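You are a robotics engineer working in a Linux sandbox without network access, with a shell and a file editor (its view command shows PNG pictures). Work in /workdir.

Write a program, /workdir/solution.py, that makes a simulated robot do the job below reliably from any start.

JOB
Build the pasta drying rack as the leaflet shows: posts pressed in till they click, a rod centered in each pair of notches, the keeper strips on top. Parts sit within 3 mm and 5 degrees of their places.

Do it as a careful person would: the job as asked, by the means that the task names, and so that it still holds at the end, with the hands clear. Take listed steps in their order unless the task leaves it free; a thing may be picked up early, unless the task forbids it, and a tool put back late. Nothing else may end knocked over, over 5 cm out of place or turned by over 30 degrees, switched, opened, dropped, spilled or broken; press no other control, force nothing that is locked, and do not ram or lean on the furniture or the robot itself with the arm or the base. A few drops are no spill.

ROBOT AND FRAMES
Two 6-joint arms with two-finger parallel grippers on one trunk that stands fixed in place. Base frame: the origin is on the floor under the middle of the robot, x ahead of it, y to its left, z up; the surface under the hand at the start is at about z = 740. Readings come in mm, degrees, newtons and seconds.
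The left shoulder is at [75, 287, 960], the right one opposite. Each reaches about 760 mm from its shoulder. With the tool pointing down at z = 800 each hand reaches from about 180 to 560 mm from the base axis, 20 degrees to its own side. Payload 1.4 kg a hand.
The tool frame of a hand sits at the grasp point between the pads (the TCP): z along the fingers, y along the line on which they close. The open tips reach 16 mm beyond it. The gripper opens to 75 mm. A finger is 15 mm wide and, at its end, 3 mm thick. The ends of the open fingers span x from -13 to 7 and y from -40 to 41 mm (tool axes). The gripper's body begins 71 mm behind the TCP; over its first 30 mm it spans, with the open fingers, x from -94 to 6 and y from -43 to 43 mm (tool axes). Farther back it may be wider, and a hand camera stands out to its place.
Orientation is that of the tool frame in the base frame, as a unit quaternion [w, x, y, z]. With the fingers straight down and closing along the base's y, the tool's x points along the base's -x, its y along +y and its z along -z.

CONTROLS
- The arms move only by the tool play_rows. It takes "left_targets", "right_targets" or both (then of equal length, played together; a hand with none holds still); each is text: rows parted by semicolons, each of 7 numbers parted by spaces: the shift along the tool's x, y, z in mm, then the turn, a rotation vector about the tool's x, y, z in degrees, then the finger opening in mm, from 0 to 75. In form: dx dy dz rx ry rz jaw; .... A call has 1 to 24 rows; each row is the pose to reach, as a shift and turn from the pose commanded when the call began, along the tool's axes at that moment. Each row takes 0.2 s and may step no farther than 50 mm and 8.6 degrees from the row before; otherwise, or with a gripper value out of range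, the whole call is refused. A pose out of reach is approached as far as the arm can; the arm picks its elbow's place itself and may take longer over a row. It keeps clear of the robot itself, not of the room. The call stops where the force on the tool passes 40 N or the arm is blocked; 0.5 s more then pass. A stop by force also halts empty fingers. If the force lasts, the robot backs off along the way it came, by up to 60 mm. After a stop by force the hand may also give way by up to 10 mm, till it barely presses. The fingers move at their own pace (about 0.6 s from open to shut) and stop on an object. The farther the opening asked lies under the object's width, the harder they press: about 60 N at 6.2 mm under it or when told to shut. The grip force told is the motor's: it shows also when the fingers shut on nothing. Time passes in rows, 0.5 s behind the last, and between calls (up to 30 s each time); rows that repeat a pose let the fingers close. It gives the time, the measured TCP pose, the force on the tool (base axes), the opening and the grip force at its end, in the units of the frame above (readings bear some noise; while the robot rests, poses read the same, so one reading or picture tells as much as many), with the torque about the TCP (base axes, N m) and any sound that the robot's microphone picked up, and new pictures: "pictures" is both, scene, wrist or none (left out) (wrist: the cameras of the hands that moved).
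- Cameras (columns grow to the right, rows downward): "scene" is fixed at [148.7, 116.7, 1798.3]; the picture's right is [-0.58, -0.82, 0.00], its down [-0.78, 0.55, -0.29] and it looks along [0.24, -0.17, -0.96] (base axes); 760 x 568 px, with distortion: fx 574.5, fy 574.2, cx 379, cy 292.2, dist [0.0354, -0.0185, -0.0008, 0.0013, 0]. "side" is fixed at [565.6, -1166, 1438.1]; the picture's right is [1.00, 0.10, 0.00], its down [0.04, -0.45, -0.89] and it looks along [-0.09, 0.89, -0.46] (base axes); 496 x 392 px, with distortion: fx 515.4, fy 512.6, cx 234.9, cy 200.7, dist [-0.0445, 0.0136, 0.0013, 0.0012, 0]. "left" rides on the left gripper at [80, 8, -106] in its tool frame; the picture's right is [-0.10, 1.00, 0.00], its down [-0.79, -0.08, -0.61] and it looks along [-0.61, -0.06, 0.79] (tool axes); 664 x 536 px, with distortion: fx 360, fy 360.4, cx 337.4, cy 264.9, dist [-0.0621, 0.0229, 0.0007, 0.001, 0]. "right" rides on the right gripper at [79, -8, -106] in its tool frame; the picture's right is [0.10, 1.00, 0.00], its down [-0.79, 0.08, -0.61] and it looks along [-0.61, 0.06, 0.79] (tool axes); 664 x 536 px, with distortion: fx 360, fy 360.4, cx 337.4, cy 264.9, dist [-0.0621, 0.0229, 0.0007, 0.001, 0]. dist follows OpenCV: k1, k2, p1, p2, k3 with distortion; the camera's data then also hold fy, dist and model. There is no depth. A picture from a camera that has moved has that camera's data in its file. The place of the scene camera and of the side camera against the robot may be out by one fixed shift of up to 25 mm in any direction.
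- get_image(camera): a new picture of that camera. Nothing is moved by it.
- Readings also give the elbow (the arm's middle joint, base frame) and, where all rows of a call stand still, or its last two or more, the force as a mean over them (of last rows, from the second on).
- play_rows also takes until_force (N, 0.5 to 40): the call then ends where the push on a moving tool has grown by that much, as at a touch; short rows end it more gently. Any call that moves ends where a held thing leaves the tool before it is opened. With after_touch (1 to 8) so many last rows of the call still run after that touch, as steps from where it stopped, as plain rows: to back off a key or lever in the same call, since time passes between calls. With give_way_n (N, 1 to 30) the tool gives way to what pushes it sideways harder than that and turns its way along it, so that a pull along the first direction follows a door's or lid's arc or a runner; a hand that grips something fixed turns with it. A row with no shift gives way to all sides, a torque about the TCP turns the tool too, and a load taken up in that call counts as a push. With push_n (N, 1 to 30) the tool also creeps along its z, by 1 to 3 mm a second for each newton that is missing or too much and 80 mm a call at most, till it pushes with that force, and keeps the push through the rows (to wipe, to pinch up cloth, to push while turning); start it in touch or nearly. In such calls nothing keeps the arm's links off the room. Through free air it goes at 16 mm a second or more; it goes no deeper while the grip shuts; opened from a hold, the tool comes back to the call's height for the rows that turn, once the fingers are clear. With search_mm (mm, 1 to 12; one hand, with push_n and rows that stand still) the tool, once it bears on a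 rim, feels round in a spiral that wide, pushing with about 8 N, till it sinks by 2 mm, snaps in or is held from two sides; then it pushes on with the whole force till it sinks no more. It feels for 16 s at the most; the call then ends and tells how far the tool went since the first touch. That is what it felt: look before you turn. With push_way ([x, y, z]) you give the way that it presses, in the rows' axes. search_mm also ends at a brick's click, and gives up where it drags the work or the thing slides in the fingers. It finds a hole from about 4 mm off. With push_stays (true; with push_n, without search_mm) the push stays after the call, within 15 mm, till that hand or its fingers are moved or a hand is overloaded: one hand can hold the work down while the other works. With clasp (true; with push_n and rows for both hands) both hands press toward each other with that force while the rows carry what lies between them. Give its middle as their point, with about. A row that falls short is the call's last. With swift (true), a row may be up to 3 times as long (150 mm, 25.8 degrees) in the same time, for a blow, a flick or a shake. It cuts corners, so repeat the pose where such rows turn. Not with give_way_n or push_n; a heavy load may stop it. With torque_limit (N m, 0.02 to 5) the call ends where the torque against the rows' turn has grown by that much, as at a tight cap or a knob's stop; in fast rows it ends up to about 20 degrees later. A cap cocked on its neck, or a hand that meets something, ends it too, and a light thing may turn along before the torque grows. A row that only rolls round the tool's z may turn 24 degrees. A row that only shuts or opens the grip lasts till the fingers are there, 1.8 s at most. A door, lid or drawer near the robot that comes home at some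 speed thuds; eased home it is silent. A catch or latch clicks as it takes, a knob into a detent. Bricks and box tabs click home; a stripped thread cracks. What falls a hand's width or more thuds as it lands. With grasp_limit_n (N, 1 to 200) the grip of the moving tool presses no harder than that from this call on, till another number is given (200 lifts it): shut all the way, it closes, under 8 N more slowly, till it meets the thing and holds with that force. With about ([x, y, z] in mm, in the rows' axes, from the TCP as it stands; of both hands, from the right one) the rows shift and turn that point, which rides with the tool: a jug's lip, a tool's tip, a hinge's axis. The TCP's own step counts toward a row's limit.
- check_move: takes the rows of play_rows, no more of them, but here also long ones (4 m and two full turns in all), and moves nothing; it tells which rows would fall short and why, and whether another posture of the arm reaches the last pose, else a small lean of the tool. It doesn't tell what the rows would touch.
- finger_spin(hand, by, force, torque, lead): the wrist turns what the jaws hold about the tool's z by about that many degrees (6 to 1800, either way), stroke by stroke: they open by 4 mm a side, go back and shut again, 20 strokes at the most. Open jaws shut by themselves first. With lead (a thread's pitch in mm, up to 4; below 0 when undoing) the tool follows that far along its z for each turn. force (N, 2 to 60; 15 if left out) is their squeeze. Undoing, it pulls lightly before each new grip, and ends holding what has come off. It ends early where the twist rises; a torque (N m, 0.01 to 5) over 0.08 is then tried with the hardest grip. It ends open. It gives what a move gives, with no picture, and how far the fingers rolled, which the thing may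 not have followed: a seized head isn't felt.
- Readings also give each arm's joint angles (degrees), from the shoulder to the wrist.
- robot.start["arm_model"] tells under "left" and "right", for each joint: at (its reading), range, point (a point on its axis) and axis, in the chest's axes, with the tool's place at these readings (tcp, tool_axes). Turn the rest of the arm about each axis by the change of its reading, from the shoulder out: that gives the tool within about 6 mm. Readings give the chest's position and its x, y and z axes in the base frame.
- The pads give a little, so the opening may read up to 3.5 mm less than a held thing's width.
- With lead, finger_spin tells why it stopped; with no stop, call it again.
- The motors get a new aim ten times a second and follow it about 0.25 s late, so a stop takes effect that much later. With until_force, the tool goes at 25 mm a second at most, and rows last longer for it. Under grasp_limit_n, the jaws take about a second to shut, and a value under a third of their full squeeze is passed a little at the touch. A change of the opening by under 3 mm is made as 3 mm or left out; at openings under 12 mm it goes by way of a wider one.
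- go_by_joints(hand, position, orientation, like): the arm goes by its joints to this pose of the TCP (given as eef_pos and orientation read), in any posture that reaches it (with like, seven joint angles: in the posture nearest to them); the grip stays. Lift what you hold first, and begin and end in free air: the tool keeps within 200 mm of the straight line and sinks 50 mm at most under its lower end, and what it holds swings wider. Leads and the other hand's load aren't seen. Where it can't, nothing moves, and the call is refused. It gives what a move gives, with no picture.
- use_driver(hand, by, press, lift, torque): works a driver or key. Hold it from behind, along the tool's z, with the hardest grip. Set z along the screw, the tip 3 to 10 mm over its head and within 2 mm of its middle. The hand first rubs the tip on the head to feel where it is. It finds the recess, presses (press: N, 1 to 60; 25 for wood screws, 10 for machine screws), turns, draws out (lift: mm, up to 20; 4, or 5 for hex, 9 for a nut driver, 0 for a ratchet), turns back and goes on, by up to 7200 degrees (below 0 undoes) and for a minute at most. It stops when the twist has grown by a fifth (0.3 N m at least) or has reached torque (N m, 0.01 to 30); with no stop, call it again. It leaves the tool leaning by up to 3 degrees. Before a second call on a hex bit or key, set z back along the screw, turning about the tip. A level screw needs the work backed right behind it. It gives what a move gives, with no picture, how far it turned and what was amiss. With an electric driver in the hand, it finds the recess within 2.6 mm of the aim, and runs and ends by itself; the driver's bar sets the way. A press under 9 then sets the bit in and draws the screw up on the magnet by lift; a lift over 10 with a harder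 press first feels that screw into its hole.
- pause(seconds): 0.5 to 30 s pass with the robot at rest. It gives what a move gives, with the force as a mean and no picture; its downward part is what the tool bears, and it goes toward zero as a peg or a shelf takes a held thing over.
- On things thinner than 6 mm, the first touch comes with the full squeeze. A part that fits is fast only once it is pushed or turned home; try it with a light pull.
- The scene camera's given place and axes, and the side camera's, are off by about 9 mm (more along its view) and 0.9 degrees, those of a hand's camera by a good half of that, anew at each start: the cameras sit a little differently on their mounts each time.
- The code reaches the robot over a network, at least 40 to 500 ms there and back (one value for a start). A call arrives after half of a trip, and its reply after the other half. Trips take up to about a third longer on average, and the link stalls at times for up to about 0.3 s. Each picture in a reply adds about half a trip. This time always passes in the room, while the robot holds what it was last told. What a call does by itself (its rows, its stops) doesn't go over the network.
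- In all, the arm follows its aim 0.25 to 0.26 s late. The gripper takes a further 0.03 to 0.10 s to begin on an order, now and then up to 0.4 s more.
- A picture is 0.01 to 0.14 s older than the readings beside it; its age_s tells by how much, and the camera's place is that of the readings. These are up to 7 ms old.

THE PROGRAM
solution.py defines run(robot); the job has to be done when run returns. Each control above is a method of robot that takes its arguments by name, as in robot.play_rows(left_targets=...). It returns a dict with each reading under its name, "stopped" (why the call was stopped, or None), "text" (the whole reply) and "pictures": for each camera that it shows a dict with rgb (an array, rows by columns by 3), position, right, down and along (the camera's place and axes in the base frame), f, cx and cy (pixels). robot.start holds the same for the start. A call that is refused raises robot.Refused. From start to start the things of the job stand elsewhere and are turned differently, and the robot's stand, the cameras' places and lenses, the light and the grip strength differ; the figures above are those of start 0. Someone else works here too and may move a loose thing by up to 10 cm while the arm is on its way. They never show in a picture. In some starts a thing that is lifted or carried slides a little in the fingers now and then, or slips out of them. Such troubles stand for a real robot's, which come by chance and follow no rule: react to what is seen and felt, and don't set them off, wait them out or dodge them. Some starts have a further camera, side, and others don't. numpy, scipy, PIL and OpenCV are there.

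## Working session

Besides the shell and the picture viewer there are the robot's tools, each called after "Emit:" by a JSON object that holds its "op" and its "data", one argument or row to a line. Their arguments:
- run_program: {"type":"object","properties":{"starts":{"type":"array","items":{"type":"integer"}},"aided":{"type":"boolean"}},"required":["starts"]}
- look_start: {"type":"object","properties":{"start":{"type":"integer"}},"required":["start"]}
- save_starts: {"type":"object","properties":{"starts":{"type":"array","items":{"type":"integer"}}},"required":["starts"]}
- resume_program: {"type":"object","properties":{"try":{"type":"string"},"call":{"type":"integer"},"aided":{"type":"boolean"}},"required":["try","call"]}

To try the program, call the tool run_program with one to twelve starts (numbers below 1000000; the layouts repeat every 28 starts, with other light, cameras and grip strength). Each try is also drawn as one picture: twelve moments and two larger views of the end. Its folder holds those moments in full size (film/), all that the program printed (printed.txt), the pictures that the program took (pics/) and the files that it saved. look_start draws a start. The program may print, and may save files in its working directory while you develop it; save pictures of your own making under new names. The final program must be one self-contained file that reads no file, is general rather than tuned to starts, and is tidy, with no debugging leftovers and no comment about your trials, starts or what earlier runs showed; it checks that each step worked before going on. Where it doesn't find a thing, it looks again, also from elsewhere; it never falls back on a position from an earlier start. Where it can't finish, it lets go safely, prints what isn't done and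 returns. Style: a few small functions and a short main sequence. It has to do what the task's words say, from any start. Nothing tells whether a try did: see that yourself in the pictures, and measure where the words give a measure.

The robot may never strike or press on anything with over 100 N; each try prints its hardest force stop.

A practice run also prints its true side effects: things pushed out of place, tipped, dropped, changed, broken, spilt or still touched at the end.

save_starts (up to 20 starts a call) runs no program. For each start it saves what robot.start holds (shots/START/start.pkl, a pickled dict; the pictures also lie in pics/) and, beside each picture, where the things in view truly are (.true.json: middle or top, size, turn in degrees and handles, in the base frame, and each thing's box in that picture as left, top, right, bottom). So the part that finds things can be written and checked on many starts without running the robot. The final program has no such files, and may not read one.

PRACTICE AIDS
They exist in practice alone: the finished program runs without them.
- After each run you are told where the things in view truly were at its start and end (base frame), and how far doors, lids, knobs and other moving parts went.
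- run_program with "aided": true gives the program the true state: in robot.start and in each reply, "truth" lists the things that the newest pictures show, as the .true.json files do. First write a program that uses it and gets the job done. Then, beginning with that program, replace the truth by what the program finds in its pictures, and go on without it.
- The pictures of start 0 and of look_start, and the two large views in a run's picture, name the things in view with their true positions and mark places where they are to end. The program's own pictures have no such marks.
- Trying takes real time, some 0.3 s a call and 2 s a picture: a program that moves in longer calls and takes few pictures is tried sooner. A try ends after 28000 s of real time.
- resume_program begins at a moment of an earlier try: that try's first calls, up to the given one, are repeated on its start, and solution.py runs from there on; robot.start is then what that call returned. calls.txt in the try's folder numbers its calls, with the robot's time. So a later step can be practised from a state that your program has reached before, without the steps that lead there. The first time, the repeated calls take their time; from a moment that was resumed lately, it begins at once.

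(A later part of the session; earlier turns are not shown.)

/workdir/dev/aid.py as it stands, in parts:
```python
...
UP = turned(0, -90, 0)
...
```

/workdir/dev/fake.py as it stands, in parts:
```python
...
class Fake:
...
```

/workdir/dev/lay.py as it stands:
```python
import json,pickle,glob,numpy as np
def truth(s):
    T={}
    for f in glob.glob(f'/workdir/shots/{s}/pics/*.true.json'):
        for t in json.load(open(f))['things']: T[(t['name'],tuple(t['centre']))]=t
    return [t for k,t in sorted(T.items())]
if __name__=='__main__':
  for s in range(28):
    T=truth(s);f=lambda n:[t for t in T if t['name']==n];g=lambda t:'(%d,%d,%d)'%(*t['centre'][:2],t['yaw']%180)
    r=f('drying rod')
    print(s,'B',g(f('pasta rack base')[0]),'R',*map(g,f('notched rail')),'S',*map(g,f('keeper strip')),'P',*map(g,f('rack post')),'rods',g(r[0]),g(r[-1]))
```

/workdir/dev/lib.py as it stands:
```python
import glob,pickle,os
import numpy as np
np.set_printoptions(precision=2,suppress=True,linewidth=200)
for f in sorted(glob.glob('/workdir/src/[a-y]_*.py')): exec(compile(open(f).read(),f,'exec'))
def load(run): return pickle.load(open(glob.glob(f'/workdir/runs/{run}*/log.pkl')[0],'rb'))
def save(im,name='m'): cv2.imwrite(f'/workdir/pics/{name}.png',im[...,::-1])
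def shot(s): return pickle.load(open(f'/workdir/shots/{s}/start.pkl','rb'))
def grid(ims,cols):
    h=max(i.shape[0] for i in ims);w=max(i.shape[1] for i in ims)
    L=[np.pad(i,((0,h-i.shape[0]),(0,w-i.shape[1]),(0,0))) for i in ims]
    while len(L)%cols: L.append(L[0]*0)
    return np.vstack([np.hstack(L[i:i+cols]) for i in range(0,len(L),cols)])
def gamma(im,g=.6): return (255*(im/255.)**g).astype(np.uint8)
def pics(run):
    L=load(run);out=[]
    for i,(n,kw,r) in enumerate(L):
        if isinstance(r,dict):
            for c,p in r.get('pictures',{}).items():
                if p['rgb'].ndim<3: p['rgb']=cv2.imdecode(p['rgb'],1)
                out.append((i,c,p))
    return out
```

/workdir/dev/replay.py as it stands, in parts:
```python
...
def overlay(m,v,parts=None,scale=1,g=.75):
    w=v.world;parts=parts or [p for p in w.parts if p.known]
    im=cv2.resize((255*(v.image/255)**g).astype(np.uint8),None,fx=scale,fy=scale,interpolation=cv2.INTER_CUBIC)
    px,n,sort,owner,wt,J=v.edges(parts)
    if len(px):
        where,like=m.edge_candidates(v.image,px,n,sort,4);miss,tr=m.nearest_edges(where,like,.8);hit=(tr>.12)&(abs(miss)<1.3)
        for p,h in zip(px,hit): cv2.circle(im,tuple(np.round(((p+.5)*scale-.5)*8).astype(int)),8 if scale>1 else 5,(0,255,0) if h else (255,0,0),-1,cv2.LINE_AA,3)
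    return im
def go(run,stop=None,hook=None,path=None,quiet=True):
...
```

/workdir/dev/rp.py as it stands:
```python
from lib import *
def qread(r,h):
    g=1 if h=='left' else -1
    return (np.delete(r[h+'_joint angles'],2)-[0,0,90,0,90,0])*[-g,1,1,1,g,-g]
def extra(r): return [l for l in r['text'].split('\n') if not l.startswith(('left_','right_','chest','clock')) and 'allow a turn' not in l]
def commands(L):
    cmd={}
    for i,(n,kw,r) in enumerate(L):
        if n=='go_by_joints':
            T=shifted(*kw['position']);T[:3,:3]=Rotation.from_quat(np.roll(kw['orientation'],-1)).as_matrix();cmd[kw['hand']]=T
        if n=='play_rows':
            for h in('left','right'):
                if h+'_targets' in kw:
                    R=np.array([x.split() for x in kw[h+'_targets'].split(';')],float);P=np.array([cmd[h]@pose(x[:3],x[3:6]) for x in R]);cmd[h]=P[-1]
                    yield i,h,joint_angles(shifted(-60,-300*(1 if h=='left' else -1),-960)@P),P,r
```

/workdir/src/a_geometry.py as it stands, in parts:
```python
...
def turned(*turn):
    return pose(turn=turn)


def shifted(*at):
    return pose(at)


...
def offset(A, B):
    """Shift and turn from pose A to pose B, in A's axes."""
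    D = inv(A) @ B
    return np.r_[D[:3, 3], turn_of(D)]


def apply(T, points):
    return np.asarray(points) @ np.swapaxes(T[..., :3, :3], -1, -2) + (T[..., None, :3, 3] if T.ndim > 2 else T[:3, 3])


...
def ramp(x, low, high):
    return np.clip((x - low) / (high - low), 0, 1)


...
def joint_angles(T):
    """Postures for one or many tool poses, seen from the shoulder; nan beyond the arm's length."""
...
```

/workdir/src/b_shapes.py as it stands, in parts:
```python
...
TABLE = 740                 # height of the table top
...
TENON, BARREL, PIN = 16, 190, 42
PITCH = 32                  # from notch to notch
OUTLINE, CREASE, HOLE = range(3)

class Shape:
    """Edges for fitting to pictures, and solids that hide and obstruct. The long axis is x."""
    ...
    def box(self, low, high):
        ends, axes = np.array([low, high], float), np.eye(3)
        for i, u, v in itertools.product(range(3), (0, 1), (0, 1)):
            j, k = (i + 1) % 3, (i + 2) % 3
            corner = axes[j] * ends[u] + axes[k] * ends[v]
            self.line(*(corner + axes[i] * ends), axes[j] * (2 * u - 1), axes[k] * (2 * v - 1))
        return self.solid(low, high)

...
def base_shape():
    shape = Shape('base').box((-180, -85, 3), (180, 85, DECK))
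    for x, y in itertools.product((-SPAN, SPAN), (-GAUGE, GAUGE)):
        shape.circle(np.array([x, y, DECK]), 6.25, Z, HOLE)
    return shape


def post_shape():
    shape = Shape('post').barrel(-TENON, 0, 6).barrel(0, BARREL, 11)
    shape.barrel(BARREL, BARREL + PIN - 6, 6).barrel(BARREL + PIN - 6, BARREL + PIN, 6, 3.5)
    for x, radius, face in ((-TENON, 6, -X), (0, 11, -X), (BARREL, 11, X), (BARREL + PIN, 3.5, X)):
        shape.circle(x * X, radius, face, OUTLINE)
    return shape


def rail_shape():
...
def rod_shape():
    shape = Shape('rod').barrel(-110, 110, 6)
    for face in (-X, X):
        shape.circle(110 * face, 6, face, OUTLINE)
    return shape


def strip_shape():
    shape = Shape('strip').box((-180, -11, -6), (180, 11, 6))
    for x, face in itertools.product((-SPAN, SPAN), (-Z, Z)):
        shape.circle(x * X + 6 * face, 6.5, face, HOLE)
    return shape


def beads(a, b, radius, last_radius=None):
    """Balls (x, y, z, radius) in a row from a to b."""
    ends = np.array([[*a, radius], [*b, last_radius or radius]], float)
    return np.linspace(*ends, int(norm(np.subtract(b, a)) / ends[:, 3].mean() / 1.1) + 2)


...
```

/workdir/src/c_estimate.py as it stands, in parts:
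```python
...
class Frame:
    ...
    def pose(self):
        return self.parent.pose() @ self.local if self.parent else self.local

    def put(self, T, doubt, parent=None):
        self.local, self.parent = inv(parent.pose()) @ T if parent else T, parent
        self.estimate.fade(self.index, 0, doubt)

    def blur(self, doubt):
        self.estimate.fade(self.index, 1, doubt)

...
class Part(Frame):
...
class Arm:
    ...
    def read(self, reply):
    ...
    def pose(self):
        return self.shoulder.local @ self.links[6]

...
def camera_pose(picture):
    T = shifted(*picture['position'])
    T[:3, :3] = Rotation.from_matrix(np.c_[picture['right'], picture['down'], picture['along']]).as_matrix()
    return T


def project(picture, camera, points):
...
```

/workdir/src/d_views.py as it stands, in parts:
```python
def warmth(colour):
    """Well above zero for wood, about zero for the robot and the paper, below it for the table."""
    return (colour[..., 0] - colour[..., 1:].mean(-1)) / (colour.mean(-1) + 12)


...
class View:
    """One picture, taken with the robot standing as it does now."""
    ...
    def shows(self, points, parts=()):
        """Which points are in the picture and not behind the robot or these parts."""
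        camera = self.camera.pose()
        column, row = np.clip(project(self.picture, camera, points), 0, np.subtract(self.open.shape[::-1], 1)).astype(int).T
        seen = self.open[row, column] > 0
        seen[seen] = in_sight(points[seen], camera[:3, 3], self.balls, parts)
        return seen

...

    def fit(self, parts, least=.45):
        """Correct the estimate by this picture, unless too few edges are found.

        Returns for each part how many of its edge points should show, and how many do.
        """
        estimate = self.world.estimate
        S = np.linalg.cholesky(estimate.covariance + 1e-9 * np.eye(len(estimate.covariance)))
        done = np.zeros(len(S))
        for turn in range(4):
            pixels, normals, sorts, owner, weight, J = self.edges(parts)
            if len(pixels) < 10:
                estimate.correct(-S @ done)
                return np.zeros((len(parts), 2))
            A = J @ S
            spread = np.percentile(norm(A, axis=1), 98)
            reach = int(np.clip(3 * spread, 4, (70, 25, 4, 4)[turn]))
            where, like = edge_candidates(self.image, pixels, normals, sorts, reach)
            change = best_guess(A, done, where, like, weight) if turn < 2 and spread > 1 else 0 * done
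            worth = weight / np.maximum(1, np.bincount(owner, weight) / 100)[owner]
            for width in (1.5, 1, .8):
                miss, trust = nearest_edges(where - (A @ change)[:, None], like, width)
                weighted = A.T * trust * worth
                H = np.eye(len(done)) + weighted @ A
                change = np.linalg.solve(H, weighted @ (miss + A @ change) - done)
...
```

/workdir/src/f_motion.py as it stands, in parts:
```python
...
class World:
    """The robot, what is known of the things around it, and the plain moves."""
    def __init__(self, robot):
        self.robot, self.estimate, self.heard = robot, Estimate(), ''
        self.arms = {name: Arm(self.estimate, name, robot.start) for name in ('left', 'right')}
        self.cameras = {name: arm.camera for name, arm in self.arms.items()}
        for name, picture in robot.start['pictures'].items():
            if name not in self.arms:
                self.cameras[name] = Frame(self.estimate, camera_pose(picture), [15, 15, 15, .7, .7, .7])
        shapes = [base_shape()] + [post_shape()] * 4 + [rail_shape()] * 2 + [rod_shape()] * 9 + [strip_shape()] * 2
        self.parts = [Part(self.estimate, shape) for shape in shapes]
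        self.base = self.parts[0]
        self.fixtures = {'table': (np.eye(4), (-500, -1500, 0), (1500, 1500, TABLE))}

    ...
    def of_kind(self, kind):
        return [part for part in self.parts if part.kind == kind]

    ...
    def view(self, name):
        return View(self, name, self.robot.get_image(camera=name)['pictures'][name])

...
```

Emit:
{"op": "run_program", "data": {
  "starts": [8],
  "aided": true
}}

```text
start 8: the program crashed; ended at 122 s after 59 calls; force stops 0; side effects: none; picture: runs/010_start8/film.png
truly, at the start (base frame, mm): pasta rack base middle [457.0, 60.0, 753.0], turned 80.0 degrees; notched rail middle [295.0, 53.0, 751.0], turned -88.0 degrees; keeper strip middle [424.0, -184.0, 746.0], turned 3.0 degrees; notched rail middle [236.0, 57.0, 751.0], turned -88.0 degrees; keeper strip middle [405.0, -237.0, 746.0], turned -1.0 degrees; drying rod middle [244.0, 370.0, 758.0], turned -84.0 degrees; drying rod middle [279.0, 374.0, 758.0], turned -84.0 degrees; drying rod middle [313.0, 377.0, 758.0], turned -84.0 degrees; drying rod middle [348.0, 381.0, 758.0], turned -84.0 degrees; drying rod middle [381.0, 384.0, 758.0], turned -84.0 degrees; drying rod middle [418.0, 388.0, 758.0], turned -84.0 degrees; drying rod middle [453.0, 392.0, 758.0], turned -84.0 degrees; drying rod middle [485.0, 395.0, 758.0], turned -84.0 degrees; drying rod middle [522.0, 399.0, 758.0], turned -84.0 degrees; rack post middle [365.0, -313.0, 872.0], turned -110.0 degrees; rack post middle [431.0, -337.0, 872.0], turned -110.0 degrees
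truly, at the end (base frame, mm): pasta rack base middle [457.0, 60.0, 753.0], turned 80.0 degrees; notched rail middle [295.0, 53.0, 751.0], turned -88.0 degrees; keeper strip middle [424.0, -184.0, 746.0], turned 3.0 degrees; notched rail middle [236.0, 57.0, 751.0], turned -88.0 degrees; keeper strip middle [405.0, -237.0, 746.0], turned -1.0 degrees; drying rod middle [244.0, 370.0, 758.0], turned -84.0 degrees; drying rod middle [279.0, 374.0, 758.0], turned -84.0 degrees; drying rod middle [313.0, 377.0, 758.0], turned -84.0 degrees; drying rod middle [348.0, 381.0, 758.0], turned -84.0 degrees; drying rod middle [381.0, 384.0, 758.0], turned -84.0 degrees; drying rod middle [418.0, 388.0, 758.0], turned -84.0 degrees; drying rod middle [453.0, 392.0, 758.0], turned -84.0 degrees; drying rod middle [485.0, 395.0, 758.0], turned -84.0 degrees; drying rod middle [522.0, 399.0, 758.0], turned -84.0 degrees; rack post middle [365.0, -313.0, 872.0], turned -110.0 degrees; rack post middle [431.0, -337.0, 872.0], turned -110.0 degrees
1.29 1.4  1.1 ]
ramp 0.8 [0.67 1.64 1.1  1.29 1.33 0.91] [1.   1.38 1.41 1.22 1.2  0.9 ]
ramp 0.6 [0.57 1.22 1.14 0.92 1.09 0.7 ] [0.75 1.32 1.3  0.78 1.18 0.9 ]
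ramp 0.4 [0.58 1.16 1.1  0.88 0.99 0.6 ] [0.69 1.32 0.85 0.73 0.89 0.59]
ramp 0.2 [0.47 0.8  0.99 0.79 0.59 0.6 ] [0.5  1.17 0.73 0.28 0.69 0.4 ]
ramp 0.0 [0.33 0.71 0.41 0.7  0.51 0.1 ] [ 0.26  0.7   0.66 -0.03  0.38  0.2 ]
ramp -0.2 [0.1  0.35 0.31 0.28 0.2  0.2 ] [-0.17  0.54  0.73 -0.31  0.06 -0.21]
ramp -0.4 [-0.32  0.32  0.03  0.32  0.19 -0.2 ] [-0.31  0.33  0.43 -0.29 -0.01 -0.4 ]
ramp -0.6 [-0.39  0.27 -0.09  0.02  0.   -0.5 ] [-0.51 -0.    0.19 -0.4  -0.1  -0.4 ]
ramp -0.8 [-0.59  0.1  -0.43 -0.32 -0.2  -0.5 ] [-0.67 -0.01 -0.32 -0.41 -0.23 -0.8 ]
ramp -1.0 [-0.57 -0.11 -0.59 -0.49 -0.79 -0.6 ] [-1.04 -0.11 -0.74 -0.44 -0.41 -0.9 ]
ramp -1.2 [-0.88 -0.13 -0.9  -0.83 -0.79 -1.  ] [-1.06 -0.38 -0.95 -0.97 -0.63 -1.11]
plain 
 [-0.14  0.35 -0.48  0.36  0.1   0.05  0.19  0.14 -0.07 -0.29 -0.03  0.13] 
 [0.24 0.48 0.59 0.57 0.44 0.34 0.21 0.83 0.4  0.39 0.44 0.39]
fast 
 [ 0.02  0.26 -0.04 -0.06  0.03 -0.04 -0.06 -0.03  0.3  -0.08  0.04 -0.08] 
 [0.17 0.09 0.25 0.22 0.16 0.07 0.09 0.05 0.2  0.21 0.11 0.1 ]
slow 
 [-0.11  0.11  0.03  0.1   0.18 -0.02  0.    0.12  0.07  0.07 -0.05  0.02] 
 [0.08 0.21 0.12 0.16 0.16 0.09 0.07 0.11 0.15 0.08 0.11 0.16]
calls 60 real 99 cpu 1
Traceback (most recent call last):
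  File "solution.py", line 1088, in run
    real_run(Spy(robot))
    ~~~~~~~~^^^^^^^^^^^^
  File "solution.py", line 1051, in run
    go({a: [t[a] + p * F * [1, 1, -1, 1, 1, 1] for p in pat] for a in arms})
    ~~^^^^^^^^^^^^^^^^^^^^^^^^^^^^^^^^^^^^^^^^^^^^^^^^^^^^^^^^^^^^^^^^^^^^^^
  File "solution.py", line 1040, in go
    w.send({a: [a.root @ link_poses(q)[6] for q in qs[a]] for a in arms})
    ~~~~~~^^^^^^^^^^^^^^^^^^^^^^^^^^^^^^^^^^^^^^^^^^^^^^^^^^^^^^^^^^^^^^^
  File "solution.py", line 749, in send
    reply = self.robot.play_rows(**rows, **options)
  File "solution.py", line 1070, in call
    r = getattr(self.r, name)(**kw)
Refused: row 1 steps farther than a row can; nothing moved
```

```bash
cd /workdir; head -19 runs/010_start8/printed.txt
```

```text
ramp 0.0 [ 0.14  0.02  0.02  0.01 -0.18  0.1 ] [-0.2  -0.04  0.07 -0.11  0.16 -0.01]
ramp 0.2 [ 0.16 -0.    0.03  0.02  0.03  0.11] [ 0.21 -0.01  0.4  -0.09  0.06  0.19]
ramp 0.4 [0.19 0.1  0.02 0.01 0.19 0.1 ] [0.27 0.01 0.68 0.08 0.19 0.3 ]
ramp 0.6 [0.31 0.27 0.2  0.01 0.21 0.2 ] [0.31 0.03 0.84 0.11 0.3  0.4 ]
ramp 0.8 [0.6 0.7 0.2 0.2 0.3 0.4] [0.54 0.21 0.91 0.3  0.37 0.6 ]
ramp 1.0 [0.84 0.75 0.29 0.51 0.22 0.7 ] [0.78 0.3  0.94 0.45 0.49 0.71]
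ramp 1.2 [1.27 0.92 0.64 0.52 0.23 0.91] [0.93 0.79 0.95 0.76 0.77 1.1 ]
ramp 1.4 [1.35 1.01 1.03 0.72 0.32 1.11] [1.24 0.81 1.22 0.81 0.87 1.19]
ramp 1.6 [1.57 1.19 1.12 0.92 0.89 1.1 ] [1.45 0.96 1.27 1.   1.08 1.6 ]
ramp 1.8 [1.79 1.67 1.16 1.24 1.1  1.4 ] [1.48 1.09 1.29 1.3  1.49 1.6 ]
ramp 2.0 [1.83 1.69 1.54 1.43 1.41 1.5 ] [1.8  1.34 1.82 1.59 1.59 1.9 ]
ramp 1.8 [1.87 1.81 1.54 1.42 1.33 1.51] [1.79 1.41 1.82 1.61 1.49 2.  ]
ramp 1.6 [1.86 1.78 1.53 1.53 1.23 1.51] [1.6  1.48 1.77 1.52 1.59 1.91]
ramp 1.4 [1.54 1.83 1.49 1.58 1.42 1.41] [1.49 1.43 1.63 1.61 1.49 1.5 ]
ramp 1.2 [1.32 1.79 1.5  1.5  1.21 1.3 ] [1.33 1.41 1.61 1.3  1.51 1.3 ]
ramp 1.0 [1.13 1.75 1.44 1.47 1.31 1.3 ] [1.09 1.4  1.59 1.29 1.4  1.1 ]
ramp 0.8 [0.67 1.64 1.1  1.29 1.33 0.91] [1.   1.38 1.41 1.22 1.2  0.9 ]
ramp 0.6 [0.57 1.22 1.14 0.92 1.09 0.7 ] [0.75 1.32 1.3  0.78 1.18 0.9 ]
ramp 0.4 [0.58 1.16 1.1  0.88 0.99 0.6 ] [0.69 1.32 0.85 0.73 0.89 0.59]
```

```bash
cd /workdir/dev; cat > /tmp/a.py <<'EOF'
import sys;sys.path.insert(0,'/workdir/dev')
from rp import *
L=load('010')
for i in range(9,26):
    r=L[i][2];h='left';o=r[h+'_orientation'];T=shifted(*r[h+'_eef_pos']);T[:3,:3]=Rotation.from_quat(o[1:]+o[:1]).as_matrix()
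    q=joint_angles(shifted(-60,-300,-960)@T)
    if i==9:q0=q
    print(o,r[h+'_eef_pos'],q-q0,qread(r,h)-q0)
print(pics('009')[-1][2]['along'],pics('009')[-1][2]['position'])
print(L[20][2]['text'])
EOF
python /tmp/a.py
```

```text
[0.498, 0.076, 0.863, -0.044] [450.0, 251.9, 1052.0] [0. 0. 0. 0. 0. 0.] [-0.04 -0.05  0.05 -0.1   0.03 -0.  ]
[0.498, 0.075, 0.863, -0.042] [450.0, 252.7, 1052.0] [ 0.01 -0.02  0.01  0.02  0.25  0.02] [-0.04 -0.05  0.05 -0.1   0.23 -0.  ]
[0.498, 0.074, 0.863, -0.04] [450.3, 253.3, 1051.4] [-0.02  0.03  0.1  -0.13  0.52  0.02] [ 0.06  0.05  0.05 -0.1   0.43 -0.  ]
[0.496, 0.073, 0.865, -0.04] [450.2, 254.3, 1049.0] [ 0.17  0.18  0.31 -0.17  0.42  0.01] [ 0.16  0.25  0.25 -0.1   0.43  0.1 ]
[0.49, 0.073, 0.868, -0.036] [450.6, 256.7, 1045.5] [0.41 0.71 0.13 0.27 0.61 0.35] [0.46 0.65 0.25 0.1  0.53 0.3 ]
[0.487, 0.073, 0.869, -0.035] [449.7, 258.4, 1043.6] [0.68 0.71 0.3  0.47 0.48 0.55] [0.66 0.75 0.35 0.4  0.43 0.6 ]
[0.484, 0.072, 0.872, -0.032] [449.2, 261.6, 1039.8] [1.11 0.86 0.7  0.4  0.48 0.83] [1.06 0.85 0.65 0.4  0.43 0.8 ]
[0.479, 0.072, 0.875, -0.03] [447.6, 262.7, 1035.6] [1.17 0.94 1.12 0.58 0.63 0.97] [1.16 0.95 1.05 0.6  0.53 1.  ]
[0.475, 0.068, 0.877, -0.025] [447.3, 265.8, 1033.2] [1.39 1.14 1.14 0.85 1.17 0.96] [1.46 1.15 1.15 0.8  1.13 1.  ]
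[0.469, 0.068, 0.881, -0.021] [447.1, 268.2, 1028.7] [1.6  1.63 1.2  1.13 1.41 1.29] [1.66 1.55 1.25 1.2  1.33 1.3 ]
[0.464, 0.067, 0.883, -0.019] [445.3, 269.6, 1025.2] [1.71 1.65 1.57 1.37 1.58 1.35] [1.66 1.65 1.55 1.3  1.63 1.4 ]
[0.463, 0.068, 0.883, -0.019] [445.5, 269.6, 1024.5] [1.73 1.77 1.56 1.36 1.51 1.46] [1.66 1.75 1.55 1.3  1.53 1.4 ]
[0.462, 0.068, 0.884, -0.02] [445.1, 269.3, 1024.4] [1.73 1.79 1.47 1.59 1.41 1.41] [1.66 1.75 1.55 1.4  1.43 1.4 ]
[0.462, 0.069, 0.884, -0.021] [445.1, 267.6, 1024.3] [1.46 1.82 1.46 1.56 1.48 1.3 ] [1.36 1.75 1.55 1.5  1.63 1.3 ]
[0.463, 0.07, 0.883, -0.023] [445.0, 265.4, 1024.7] [1.16 1.73 1.55 1.4  1.46 1.13] [1.16 1.75 1.55 1.4  1.43 1.2 ]
[0.464, 0.072, 0.883, -0.023] [445.2, 264.4, 1025.5] [0.99 1.72 1.44 1.43 1.5  1.23] [0.96 1.75 1.55 1.4  1.53 1.2 ]
[0.469, 0.072, 0.88, -0.026] [446.4, 260.9, 1029.2] [0.49 1.58 1.17 1.15 1.6  0.8 ] [0.46 1.55 1.15 1.2  1.53 0.8 ]
[-0.26 -0.87 -0.41] [353.5  73.5 890.7]
clock: 33.3
left_eef_pos: [445.5, 269.6, 1024.5]
left_orientation: [0.463, 0.068, 0.883, -0.019]
left_contact_force: [-2.1, -0.3, -1.0]
left_wrist_torque: [-0.05, -0.08, 0.02]
left_gripper_width: 74.9
left_finger_force: 0.0
left_joint angles: [4.0, -12.5, 0.0, 120.8, 16.4, 87.7, -3.6]
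left_elbow: [22.9, 303.0, 1218.1]
right_eef_pos: [382.9, -186.9, 1000.1]
right_orientation: [0.085, 0.34, 0.931, 0.102]
right_contact_force: [-1.8, -1.1, -1.1]
right_wrist_torque: [0.02, -0.05, -0.02]
right_gripper_width: 74.9
right_finger_force: 0.1
right_joint angles: [11.1, 7.4, 0.0, 93.1, 65.0, 85.1, 51.9]
right_elbow: [112.9, -289.8, 1221.7]
left joints allow a turn about the tool's z of: [110.0, -120.0]
right joints allow a turn about the tool's z of: [60.0, -180.0]
chest position: [0.2, -0.2, 960.1]
chest axes: [[1.0, 0.0, 0.0], [0.0, 1.0, 0.0], [0.0, 0.0, 1.0]]
```

```bash
cd /workdir/dev; cat > /tmp/a.py <<'EOF'
import sys;sys.path.insert(0,'/workdir/dev')
from replay import *
import lib
out=[]
def hook(m,v,i,t):
    if i in(10,13,16,18,21):
        w=v.world;C=w.of_kind('rod')[4].pose()
        if C[1,0]<0: C=C@m.turned(0,0,180)
        xs,ys=np.meshgrid(np.arange(-130,130,.5),np.arange(-190,190,.5))
        P=m.apply(C,np.c_[xs.ravel(),ys.ravel(),0*xs.ravel()])
        px=m.project(v.picture,v.camera.pose(),P).reshape(xs.shape+(2,)).astype(np.float32)
        print(i,m.apply(np.linalg.inv(C),v.camera.pose()[:3,3]))
        out.append(lib.gamma(v.image))
m,w,r=go('009',hook=hook,stop=23)
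lib.save(lib.grid(out,3))
EOF
python /tmp/a.py
```

```text
10 [-259.6   131.01  280.6 ]
13 [-116.86   33.14  309.62]
16 [-214.93   -4.31  360.89]
18 [-142.31   64.92  293.94]
21 [-72.89 -24.37 204.92]
```

View /workdir/pics/m.png

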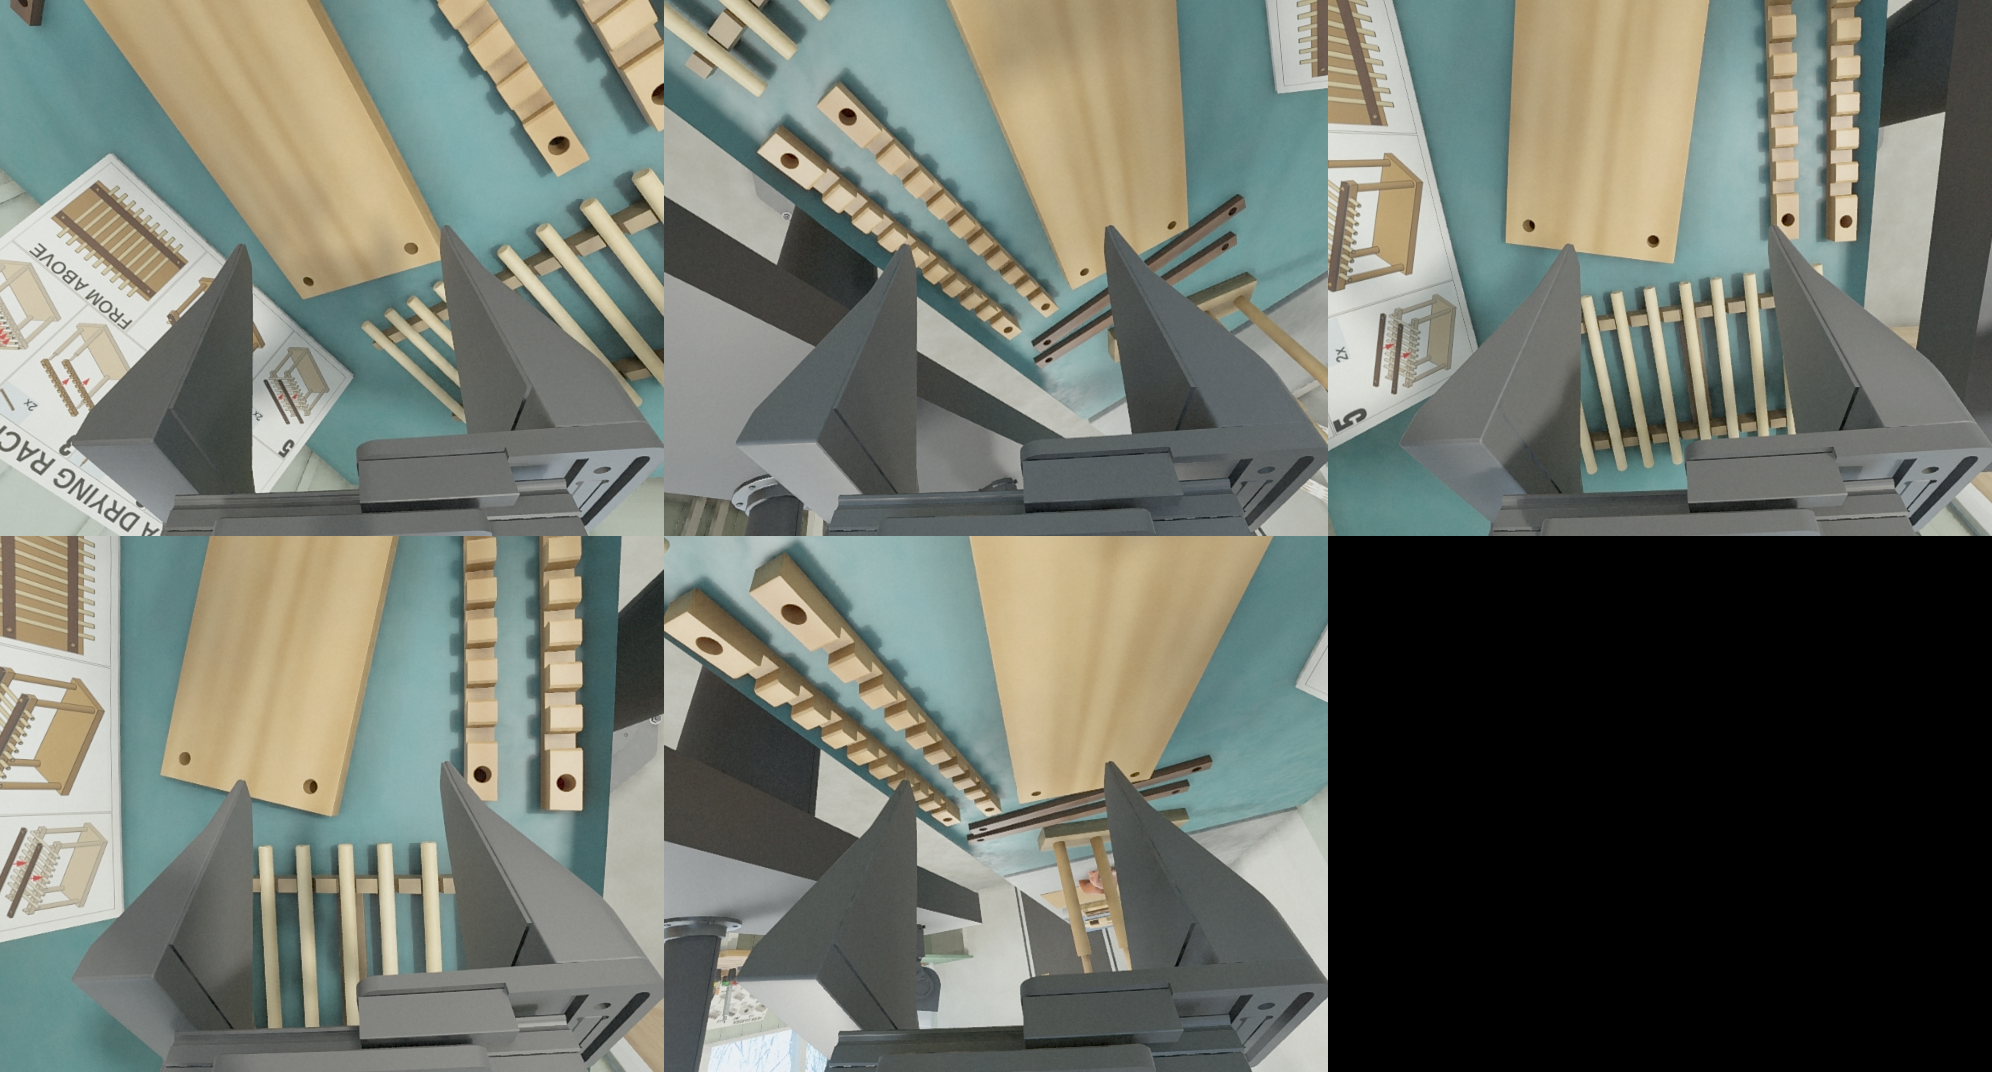

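```bash
cd /workdir/dev; cat > /tmp/a.py <<'EOF'
import sys;sys.path.insert(0,'/workdir/dev')
from lib import *
out=[]
for s in (2,5,10,13,14,18,21,25):
    p=shot(s)['pictures']['scene']
    ys,xs=np.meshgrid(np.arange(950,-800,-3.5),np.arange(1100,50,-3.5))
    px=project(p,camera_pose(p),np.c_[xs.ravel(),ys.ravel(),0*xs.ravel()+745]).reshape(xs.shape+(2,)).astype(np.float32)
    out.append(gamma(cv2.remap(p['rgb'],px,None,cv2.INTER_LINEAR),.8))
save(grid(out,3))
EOF
python /tmp/a.py
```

```text
(no output)
```

View /workdir/pics/m.png

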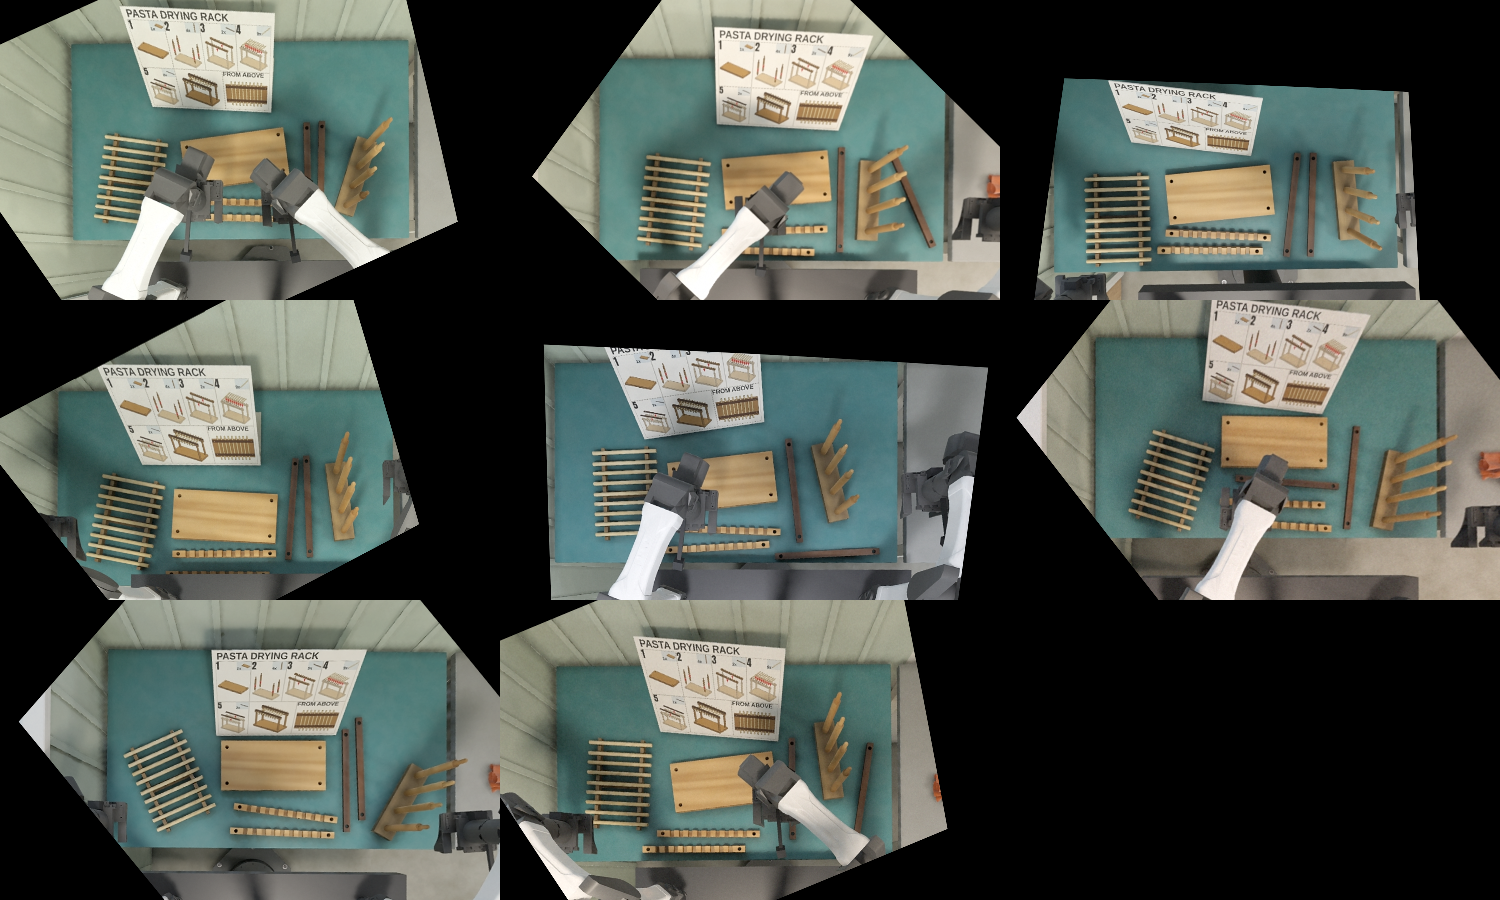

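```bash
cd /workdir/dev; cat > /tmp/a.py <<'EOF'
import sys;sys.path.insert(0,'/workdir/dev')
from lib import *
import lay
for s in range(28):
    p=shot(s)['pictures']['scene'];C=camera_pose(p);im=p['rgb'].astype(np.float32)
    wm=warmth(im);teal=wm<-.2;tb=np.median(im[teal].mean(1))
    o='%2d table %3d w %.2f |'%(s,tb,np.median(wm[teal]))
    for k in('pasta rack base','notched rail','keeper strip','drying rod'):
        for t in [t for t in lay.truth(s) if t['name']==k][-2 if 'r ' in k or 'rail' in k else -1:]:
            best=None
            for dy in range(-27,28,3):
                T=pose(t['centre'],(0,0,t['yaw']));P=apply(T,np.c_[np.linspace(-.4,.4,40)*t['size'][0],np.full(40,dy),np.full(40,t['size'][2]/2)])
                c=cv2.remap(im,project(p,C,P)[None].astype(np.float32),None,cv2.INTER_LINEAR)[0];c=c[warmth(c)>.1]
                sc=len(c)-abs(dy)/6
                if len(c)>8 and(best is None or sc>best[0]): best=sc,c
            if best: c=best[1].mean(0);o+=' %s %.2f/%.2f/%.2f'%(k.split()[-1][:2],c.mean()/tb,warmth(c),c[1]/c[0])
    print(o)
EOF
python /tmp/a.py
```

```text
 0 table  76 w -0.33 | ba 1.39/0.39/0.80 ra 1.37/0.48/0.76 ra 1.39/0.43/0.78 st 0.84/0.45/0.70 st 0.87/0.51/0.68 ro 1.48/0.27/0.88
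 1 table  81 w -0.40 | ba 1.37/0.46/0.78 ra 1.59/0.40/0.82 ra 1.41/0.46/0.78 st 0.78/0.31/0.79 st 0.77/0.37/0.76 ro 1.68/0.17/0.95
 2 table  92 w -0.37 | ba 1.14/0.46/0.78 ra 1.31/0.39/0.81 ra 1.12/0.41/0.79 st 0.46/0.33/0.76 st 0.65/0.41/0.73 ro 1.00/0.20/0.95
 3 table  84 w -0.37 | ba 1.28/0.46/0.76 ra 1.30/0.40/0.79 ra 0.90/0.47/0.74 st 0.56/0.30/0.76 st 0.69/0.39/0.73 ro 1.74/0.18/0.93
 4 table  80 w -0.36 | ba 1.18/0.48/0.76 ra 1.37/0.41/0.79 ra 1.17/0.32/0.83 st 0.65/0.45/0.70 st 0.52/0.39/0.72 ro 2.05/0.26/0.88
 5 table  94 w -0.33 | ba 1.21/0.49/0.76 ra 1.30/0.44/0.77 ra 1.24/0.37/0.80 st 0.51/0.18/0.90 st 0.57/0.42/0.73 ro 1.10/0.22/0.91
 6 table  82 w -0.36 | ba 1.59/0.44/0.78 ra 1.14/0.28/0.86 ra 1.29/0.50/0.74 st 0.60/0.32/0.76 st 0.65/0.44/0.70 ro 1.71/0.19/0.92
 7 table  91 w -0.41 | ba 1.39/0.38/0.82 ra 1.49/0.31/0.85 ra 1.31/0.29/0.86 st 0.71/0.34/0.77 st 0.58/0.24/0.81 ro 1.94/0.16/0.94
 8 table  78 w -0.39 | ba 1.30/0.45/0.78 ra 1.59/0.37/0.81 ra 1.46/0.42/0.79 st 0.74/0.34/0.76 st 0.59/0.26/0.81 ro 1.51/0.17/0.94
 9 table  65 w -0.39 | ba 1.91/0.42/0.79 ra 1.46/0.37/0.80 ra 1.36/0.37/0.80 st 0.89/0.44/0.70 st 0.62/0.35/0.73 ro 1.51/0.21/0.91
10 table  86 w -0.36 | ba 1.66/0.41/0.80 ra 1.62/0.35/0.81 ra 0.98/0.34/0.81 st 0.70/0.38/0.74 st 0.65/0.31/0.77 ro 0.58/0.26/0.87
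11 table  94 w -0.34 | ba 1.35/0.50/0.76 ra 1.54/0.38/0.81 ra 1.08/0.14/0.97 st 0.48/0.31/0.77 st 0.59/0.44/0.71 ro 1.73/0.19/0.93
12 table  91 w -0.34 | ba 1.37/0.46/0.77 ra 1.56/0.30/0.84 ra 1.64/0.35/0.81 st 0.51/0.42/0.71 st 0.58/0.35/0.75 ro 0.94/0.28/0.88
13 table  75 w -0.39 | ba 1.85/0.45/0.79 ra 1.40/0.40/0.80 ra 1.76/0.43/0.80 st 0.64/0.32/0.76 st 0.72/0.39/0.73
14 table  82 w -0.44 | ba 1.63/0.35/0.82 ra 1.61/0.35/0.82 ra 1.47/0.35/0.81 st 0.79/0.31/0.76 st 0.56/0.25/0.78 ro 1.96/0.15/0.94
15 table  93 w -0.36 | ba 1.69/0.40/0.79 ra 1.45/0.12/0.93 ra 1.48/0.39/0.79 st 0.85/0.28/0.80 st 0.91/0.41/0.72 ro 1.65/0.17/0.92
16 table  84 w -0.43 | ba 1.76/0.35/0.83 ra 0.91/0.34/0.83 ra 1.62/0.28/0.86 st 0.63/0.24/0.82 st 0.79/0.34/0.77 ro 1.94/0.12/0.96
17 table  93 w -0.41 | ba 1.77/0.29/0.86 ra 0.72/0.40/0.79 ra 1.49/0.29/0.85 st 1.24/0.26/0.88 st 0.91/0.22/0.84 ro 1.69/0.14/0.96
18 table  77 w -0.33 | ba 1.59/0.54/0.73 ra 1.46/0.34/0.82 ra 1.03/0.32/0.80 st 0.75/0.32/0.75 st 0.87/0.53/0.66 ro 1.41/0.22/0.89
19 table  70 w -0.37 | ba 1.35/0.49/0.75 ra 1.46/0.32/0.83 ra 1.50/0.27/0.86 st 0.62/0.20/0.87 st 0.83/0.32/0.77 ro 1.16/0.16/0.95
20 table  84 w -0.43 | ba 1.32/0.39/0.81 ra 1.40/0.28/0.86 ra 1.37/0.39/0.80 st 0.72/0.31/0.77 st 0.64/0.23/0.82 ro 1.46/0.16/0.95
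21 table  80 w -0.38 | ba 1.54/0.41/0.79 ra 1.71/0.34/0.82 ra 1.40/0.41/0.78 st 0.84/0.28/0.80 st 0.84/0.31/0.79 ro 1.97/0.16/0.93
22 table  86 w -0.38 | ba 1.59/0.38/0.82 ra 1.52/0.30/0.85 ra 1.15/0.41/0.80 st 0.74/0.36/0.75 st 0.59/0.23/0.82
23 table  79 w -0.37 | ba 1.49/0.48/0.76 ra 1.60/0.30/0.86 ra 1.45/0.38/0.81 st 0.52/0.29/0.76 st 0.80/0.48/0.72 ro 1.74/0.17/0.93
24 table  78 w -0.35 | ba 1.72/0.48/0.75 ra 1.12/0.36/0.82 ra 1.47/0.49/0.75 st 0.81/0.36/0.73 st 0.68/0.26/0.77 ro 1.77/0.22/0.90
25 table  72 w -0.34 | ba 2.00/0.43/0.79 ra 1.52/0.50/0.74 ra 1.61/0.53/0.73 st 0.62/0.32/0.77 st 0.57/0.23/0.82 ro 2.06/0.23/0.90
26 table  86 w -0.39 | ba 1.31/0.39/0.81 ra 1.45/0.41/0.80 ra 1.15/0.46/0.76 st 0.74/0.29/0.79 st 0.77/0.39/0.74 ro 1.58/0.19/0.92
27 table  72 w -0.36 | ba 1.02/0.47/0.75 ra 1.56/0.42/0.78 ra 1.27/0.49/0.74 st 0.81/0.42/0.72 st 0.78/0.24/0.84 ro 1.33/0.24/0.89
```

```bash
cd /workdir; python - <<'EOF'
import re
def sub(f,a,b):
    s=open(f).read();assert a in s,(f,a);open(f,'w').write(s.replace(a,b))
sub('src/b_shapes.py','''def beads(a''','''def holder_shape():
    return Shape('holder').box((-140, -30, 0), (140, 30, HOLDER))


def beads(a''')
sub('src/b_shapes.py','''PITCH = 32 ''','''HOLDER = 24                 # height of the block that the posts come in
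CRADLE = 18                 # height of the rods' middles as they come
PITCH = 32 ''')
sub('src/d_views.py','def fit(self, parts, least=.45):','def fit(self, parts, least=.45, farthest=70):')
sub('src/d_views.py','(70, 25, 4, 4)[turn]','min(farthest, (70, 25, 4, 4)[turn])')
sub('src/f_motion.py','''shapes = [base_shape()] + [post_shape()] * 4 + [rail_shape()] * 2 + [rod_shape()] * 9 + [strip_shape()] * 2
        self.parts = [Part(self.estimate, shape) for shape in shapes]
        self.base = self.parts[0]''','''shapes = [base_shape(), holder_shape(), *[post_shape()] * 4, *[rail_shape(), strip_shape()] * 2, *[rod_shape()] * 9]
        self.parts = [Part(self.estimate, shape) for shape in shapes]
        self.base, self.holder = self.parts[:2]''')
EOF
cat > src/e_finding.py <<'EOF'


# ---------------------------------------------------------------- finding things

CELL, CELLS = 3, 520        # the chart: a picture redrawn as if seen from above
CHART = np.stack(np.meshgrid(*[(np.arange(CELLS) - CELLS // 2) * CELL + middle for middle in (500, 50)]), -1)
SIZE = {'base': (360, 170), 'holder': (280, 60), 'post': (BARREL, 22), 'rail': (360, 22), 'rod': (220, 12), 'strip': (360, 22)}


def chart(view, height):
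    """For each cell at this height: its place, its brightness, and whether it shows wood (1) or table (-1)."""
    points = np.c_[CHART.reshape(-1, 2), np.full(CELLS ** 2, height)]
    pixels = project(view.picture, view.camera.pose(), points).reshape(CELLS, CELLS, 2).astype(np.float32)
    colour = cv2.remap(view.image * view.open[..., None], pixels, None, cv2.INTER_LINEAR)
    warm = warmth(colour)
    return points.reshape(CELLS, CELLS, 3), colour.mean(2), (ramp(warm, .03, .13) - ramp(-warm, .1, .25)).astype(np.float32)


def bars(view, kind, height):
    """The places and turns at this height that look most like a thing of this kind, with their merits."""
    points, light, wood = chart(view, height)
    wood[wood > 0] *= view.shows(points[wood > 0], [part for part in view.world.parts if part.known])
    length, width = SIZE[kind]
    found = []

    def mean(image, size, *middles):
        blurred = cv2.blur(image, tuple(int(s / CELL / 2) * 2 + 1 for s in size))
        return [np.roll(blurred, (-round(v / CELL), -round(u / CELL)), (0, 1)) for u, v in middles]

    for angle in range(0, 180, 2):
        turn = cv2.getRotationMatrix2D((CELLS // 2, CELLS // 2), angle, 1)
        w, lit = [cv2.warpAffine(image, turn, (CELLS, CELLS)) for image in (wood, light)]
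        body, flank, end = (length - 6, width - 6), (length - 20, 9), (15, width - 6)
        flanks, ends = [(0, e * (width / 2 + 10)) for e in (-1, 1)], [(e * (length / 2 + 9), 0) for e in (-1, 1)]
        merit = mean(w, body, (0, 0))[0] - .3 * sum(mean(w, flank, *flanks)) - .1 * sum(mean(w, end, *ends))
        if kind in ('rail', 'strip'):
            pale = mean(lit, body, (0, 0))[0] > sum(mean(lit, flank, *flanks)) / 2
            merit -= .7 * (pale != (kind == 'rail'))
        row, column = np.unravel_index(merit.argmax(), merit.shape)
        at = cv2.invertAffineTransform(turn) @ [column, row, 1]
        found.append((merit.max(), CHART[0, 0] + at * CELL, angle))
    return sorted(found, key=lambda entry: -entry[0])


def guesses(view, part):
    """Poses that the part may have, with their doubts and parents, the likeliest first."""
    world, doubt = view.world, [40, 40, .3, .1, .1, 5]
    if part.kind == 'post':
        sockets = [(world.holder, shifted(x, 0, HOLDER)) for x in (-105, -35, 35, 105)]
        for parent, socket in sockets:
            T = parent.pose() @ socket @ UP
            if parent.known and not any(p.known and norm(offset(T, p.pose())[:3]) < 20 for p in world.of_kind('post')):
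                yield T, [.3, .5, .5, 0, .7, .7], parent
    rests = {'base': [(0, 20)], 'holder': [(0, 20)], 'post': [(11, 11)], 'rail': [(11, 15)], 'strip': [(6, 9)],
             'rod': [(CRADLE, CRADLE), (6, 6)]}[part.kind]
    for middle, seen_at in rests:
        merit, at, angle = bars(view, part.kind, TABLE + seen_at)[0]
        print('   guess', part.kind, middle, round(merit, 2), at, angle)  # DEV
        if merit > .6:
            yield pose((*at, TABLE + middle), angle * Z), doubt, None


def find(view, part):
    for T, doubt, parent in guesses(view, part):
        part.put(T, doubt, parent)
        reach = 5 * view.picture['f'] / norm(T[:3, 3] - view.camera.pose()[:3, 3])
        due, seen = view.fit([part], .5, int(reach) + 3)[0]
        print('   fit', part.kind, round(due), round(seen / max(due, 1), 2))  # DEV
        if seen > 15:
            part.known = True
            break
    return part.known
EOF
sed -i 's/^OUTLINE, CREASE, HOLE = range(3)/UP = turned(0, -90, 0)      # stands a thing on its end\n&/' src/b_shapes.py
cat > dev/det.py <<'EOF'
from fake import *
import sys,time,builtins,replay,lib
def one(n,verbose):
    f=Fake(n);w=World(f);v=View(w,'scene',f.start['pictures']['scene']);t0=time.time()
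    lib.print=print if verbose else (lambda *a,**k:None)
    for k in('base','rail','strip','holder','post','rod'):
        for p in w.of_kind(k):
            if not find(v,p): break
    T=f.start['truth'];E=[];o=''
    for p in w.parts:
        c=[t for t in T if t['name'].split()[-1]==p.kind]
        if not p.known: o+=' -'+p.kind;continue
        if not c: continue
        d=[p.pose()[:2,3]-t['centre'][:2] for t in c];E.append((p.kind,min(d,key=norm)))
    m=np.median([e for k,e in E],0);bad=[(k,np.round(e-m)) for k,e in E if norm(e-m)>9 and not(k=='post' and norm(e-m)>50)]
    print(n,'%.0fs'%(time.time()-t0),'shift',m,'missing',o,'bad',bad,flush=True)
    return replay.overlay(lib,v)
if __name__=='__main__':
    ns=list(map(int,sys.argv[1:]));save(grid([one(n,len(ns)<3) for n in ns],min(2,len(ns))))
EOF
cd dev; python det.py 10 21
```

```text
   guess base 0 1.64 [422.92 180.66] 96
   fit base 121 1.0
   guess rail 11 1.52 [288.63 186.46] 88
   fit rail 210 0.8
   guess rail 11 1.48 [239. 215.] 90
   fit rail 212 0.77
   guess strip 6 1.77 [ 397.36 -138.53] 178
   fit strip 152 0.72
   guess strip 6 1.76 [397.01 -68.89] 174
   fit strip 152 0.7
   guess holder 0 1.18 [ 412.56 -247.82] 4
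   fit holder 102 0.69
   fit post 63 0.87
   fit post 62 0.77
   fit post 60 0.78
   fit post 59 0.83
   guess rod 18 1.58 [486.35 526.81] 92
   fit rod 78 0.91
   guess rod 18 1.56 [206. 518.] 90
   fit rod 75 0.95
   guess rod 18 1.54 [276.37 522.48] 92
   fit rod 76 0.95
   guess rod 18 1.54 [311. 524.] 90
   fit rod 76 0.95
   guess rod 18 1.52 [240.29 524.23] 92
   fit rod 75 0.95
   guess rod 18 1.52 [381.21 529.15] 92
   fit rod 77 0.95
   guess rod 18 1.5 [416. 530.] 90
   fit rod 77 0.96
   guess rod 18 1.49 [447.17 531.45] 92
   fit rod 77 0.98
   guess rod 18 1.36 [465.63 -76.1 ] 174
   fit rod 73 0.52
10 12s shift [-3.98  0.53] missing  bad [('base', array([-19.,  -1.])), ('post', array([-11.,   3.])), ('post', array([-11.,   4.])), ('rail', array([-21.,  -2.])), ('strip', array([-16.,  -1.])), ('rail', array([-21.,  -2.])), ('strip', array([-17.,  -0.])), ('rod', array([14.,  1.])), ('rod', array([-25.,  -2.])), ('rod', array([10.,  0.])), ('rod', array([11., -0.])), ('rod', array([10., -1.])), ('rod', array([14.,  1.])), ('rod', array([11.,  1.])), ('rod', array([  -9., -614.]))]
   guess base 0 1.77 [518.  -4.] 90
   fit base 148 0.8
   guess rail 11 1.74 [356.81 -41.97] 82
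   fit rail 74 1.0
   guess rail 11 1.72 [290.09 -29.72] 88
   fit rail 126 1.0
   guess strip 6 1.78 [ 476. -253.] 0
   fit strip 107 0.68
   guess strip 6 1.77 [ 518.35 -303.57] 2
   fit strip 102 0.68
   guess holder 0 1.19 [ 402.6 -430.7] 150
   fit holder 82 0.55
   fit post 52 0.86
   fit post 51 0.79
   fit post 48 0.83
   fit post 49 0.74
   guess rod 18 1.61 [603.33 407.98] 114
   fit rod 59 0.99
   guess rod 18 1.6 [539.08 382.65] 114
   fit rod 59 0.99
   guess rod 18 1.6 [380.12 311.88] 114
   fit rod 60 1.0
   guess rod 18 1.6 [413.01 326.52] 114
   fit rod 59 1.0
   guess rod 18 1.58 [508.93 369.23] 114
   fit rod 59 1.0
   guess rod 18 1.58 [349.97 298.46] 114
   fit rod 60 1.0
   guess rod 18 1.55 [571.96 397.3 ] 114
   fit rod 59 0.99
   guess rod 18 1.44 [441.93 342.69] 114
   fit rod 59 1.0
   guess rod 18 1.35 [472.08 356.11] 114
   fit rod 59 1.0
21 15s shift [ 4.58 22.03] missing  bad []
```

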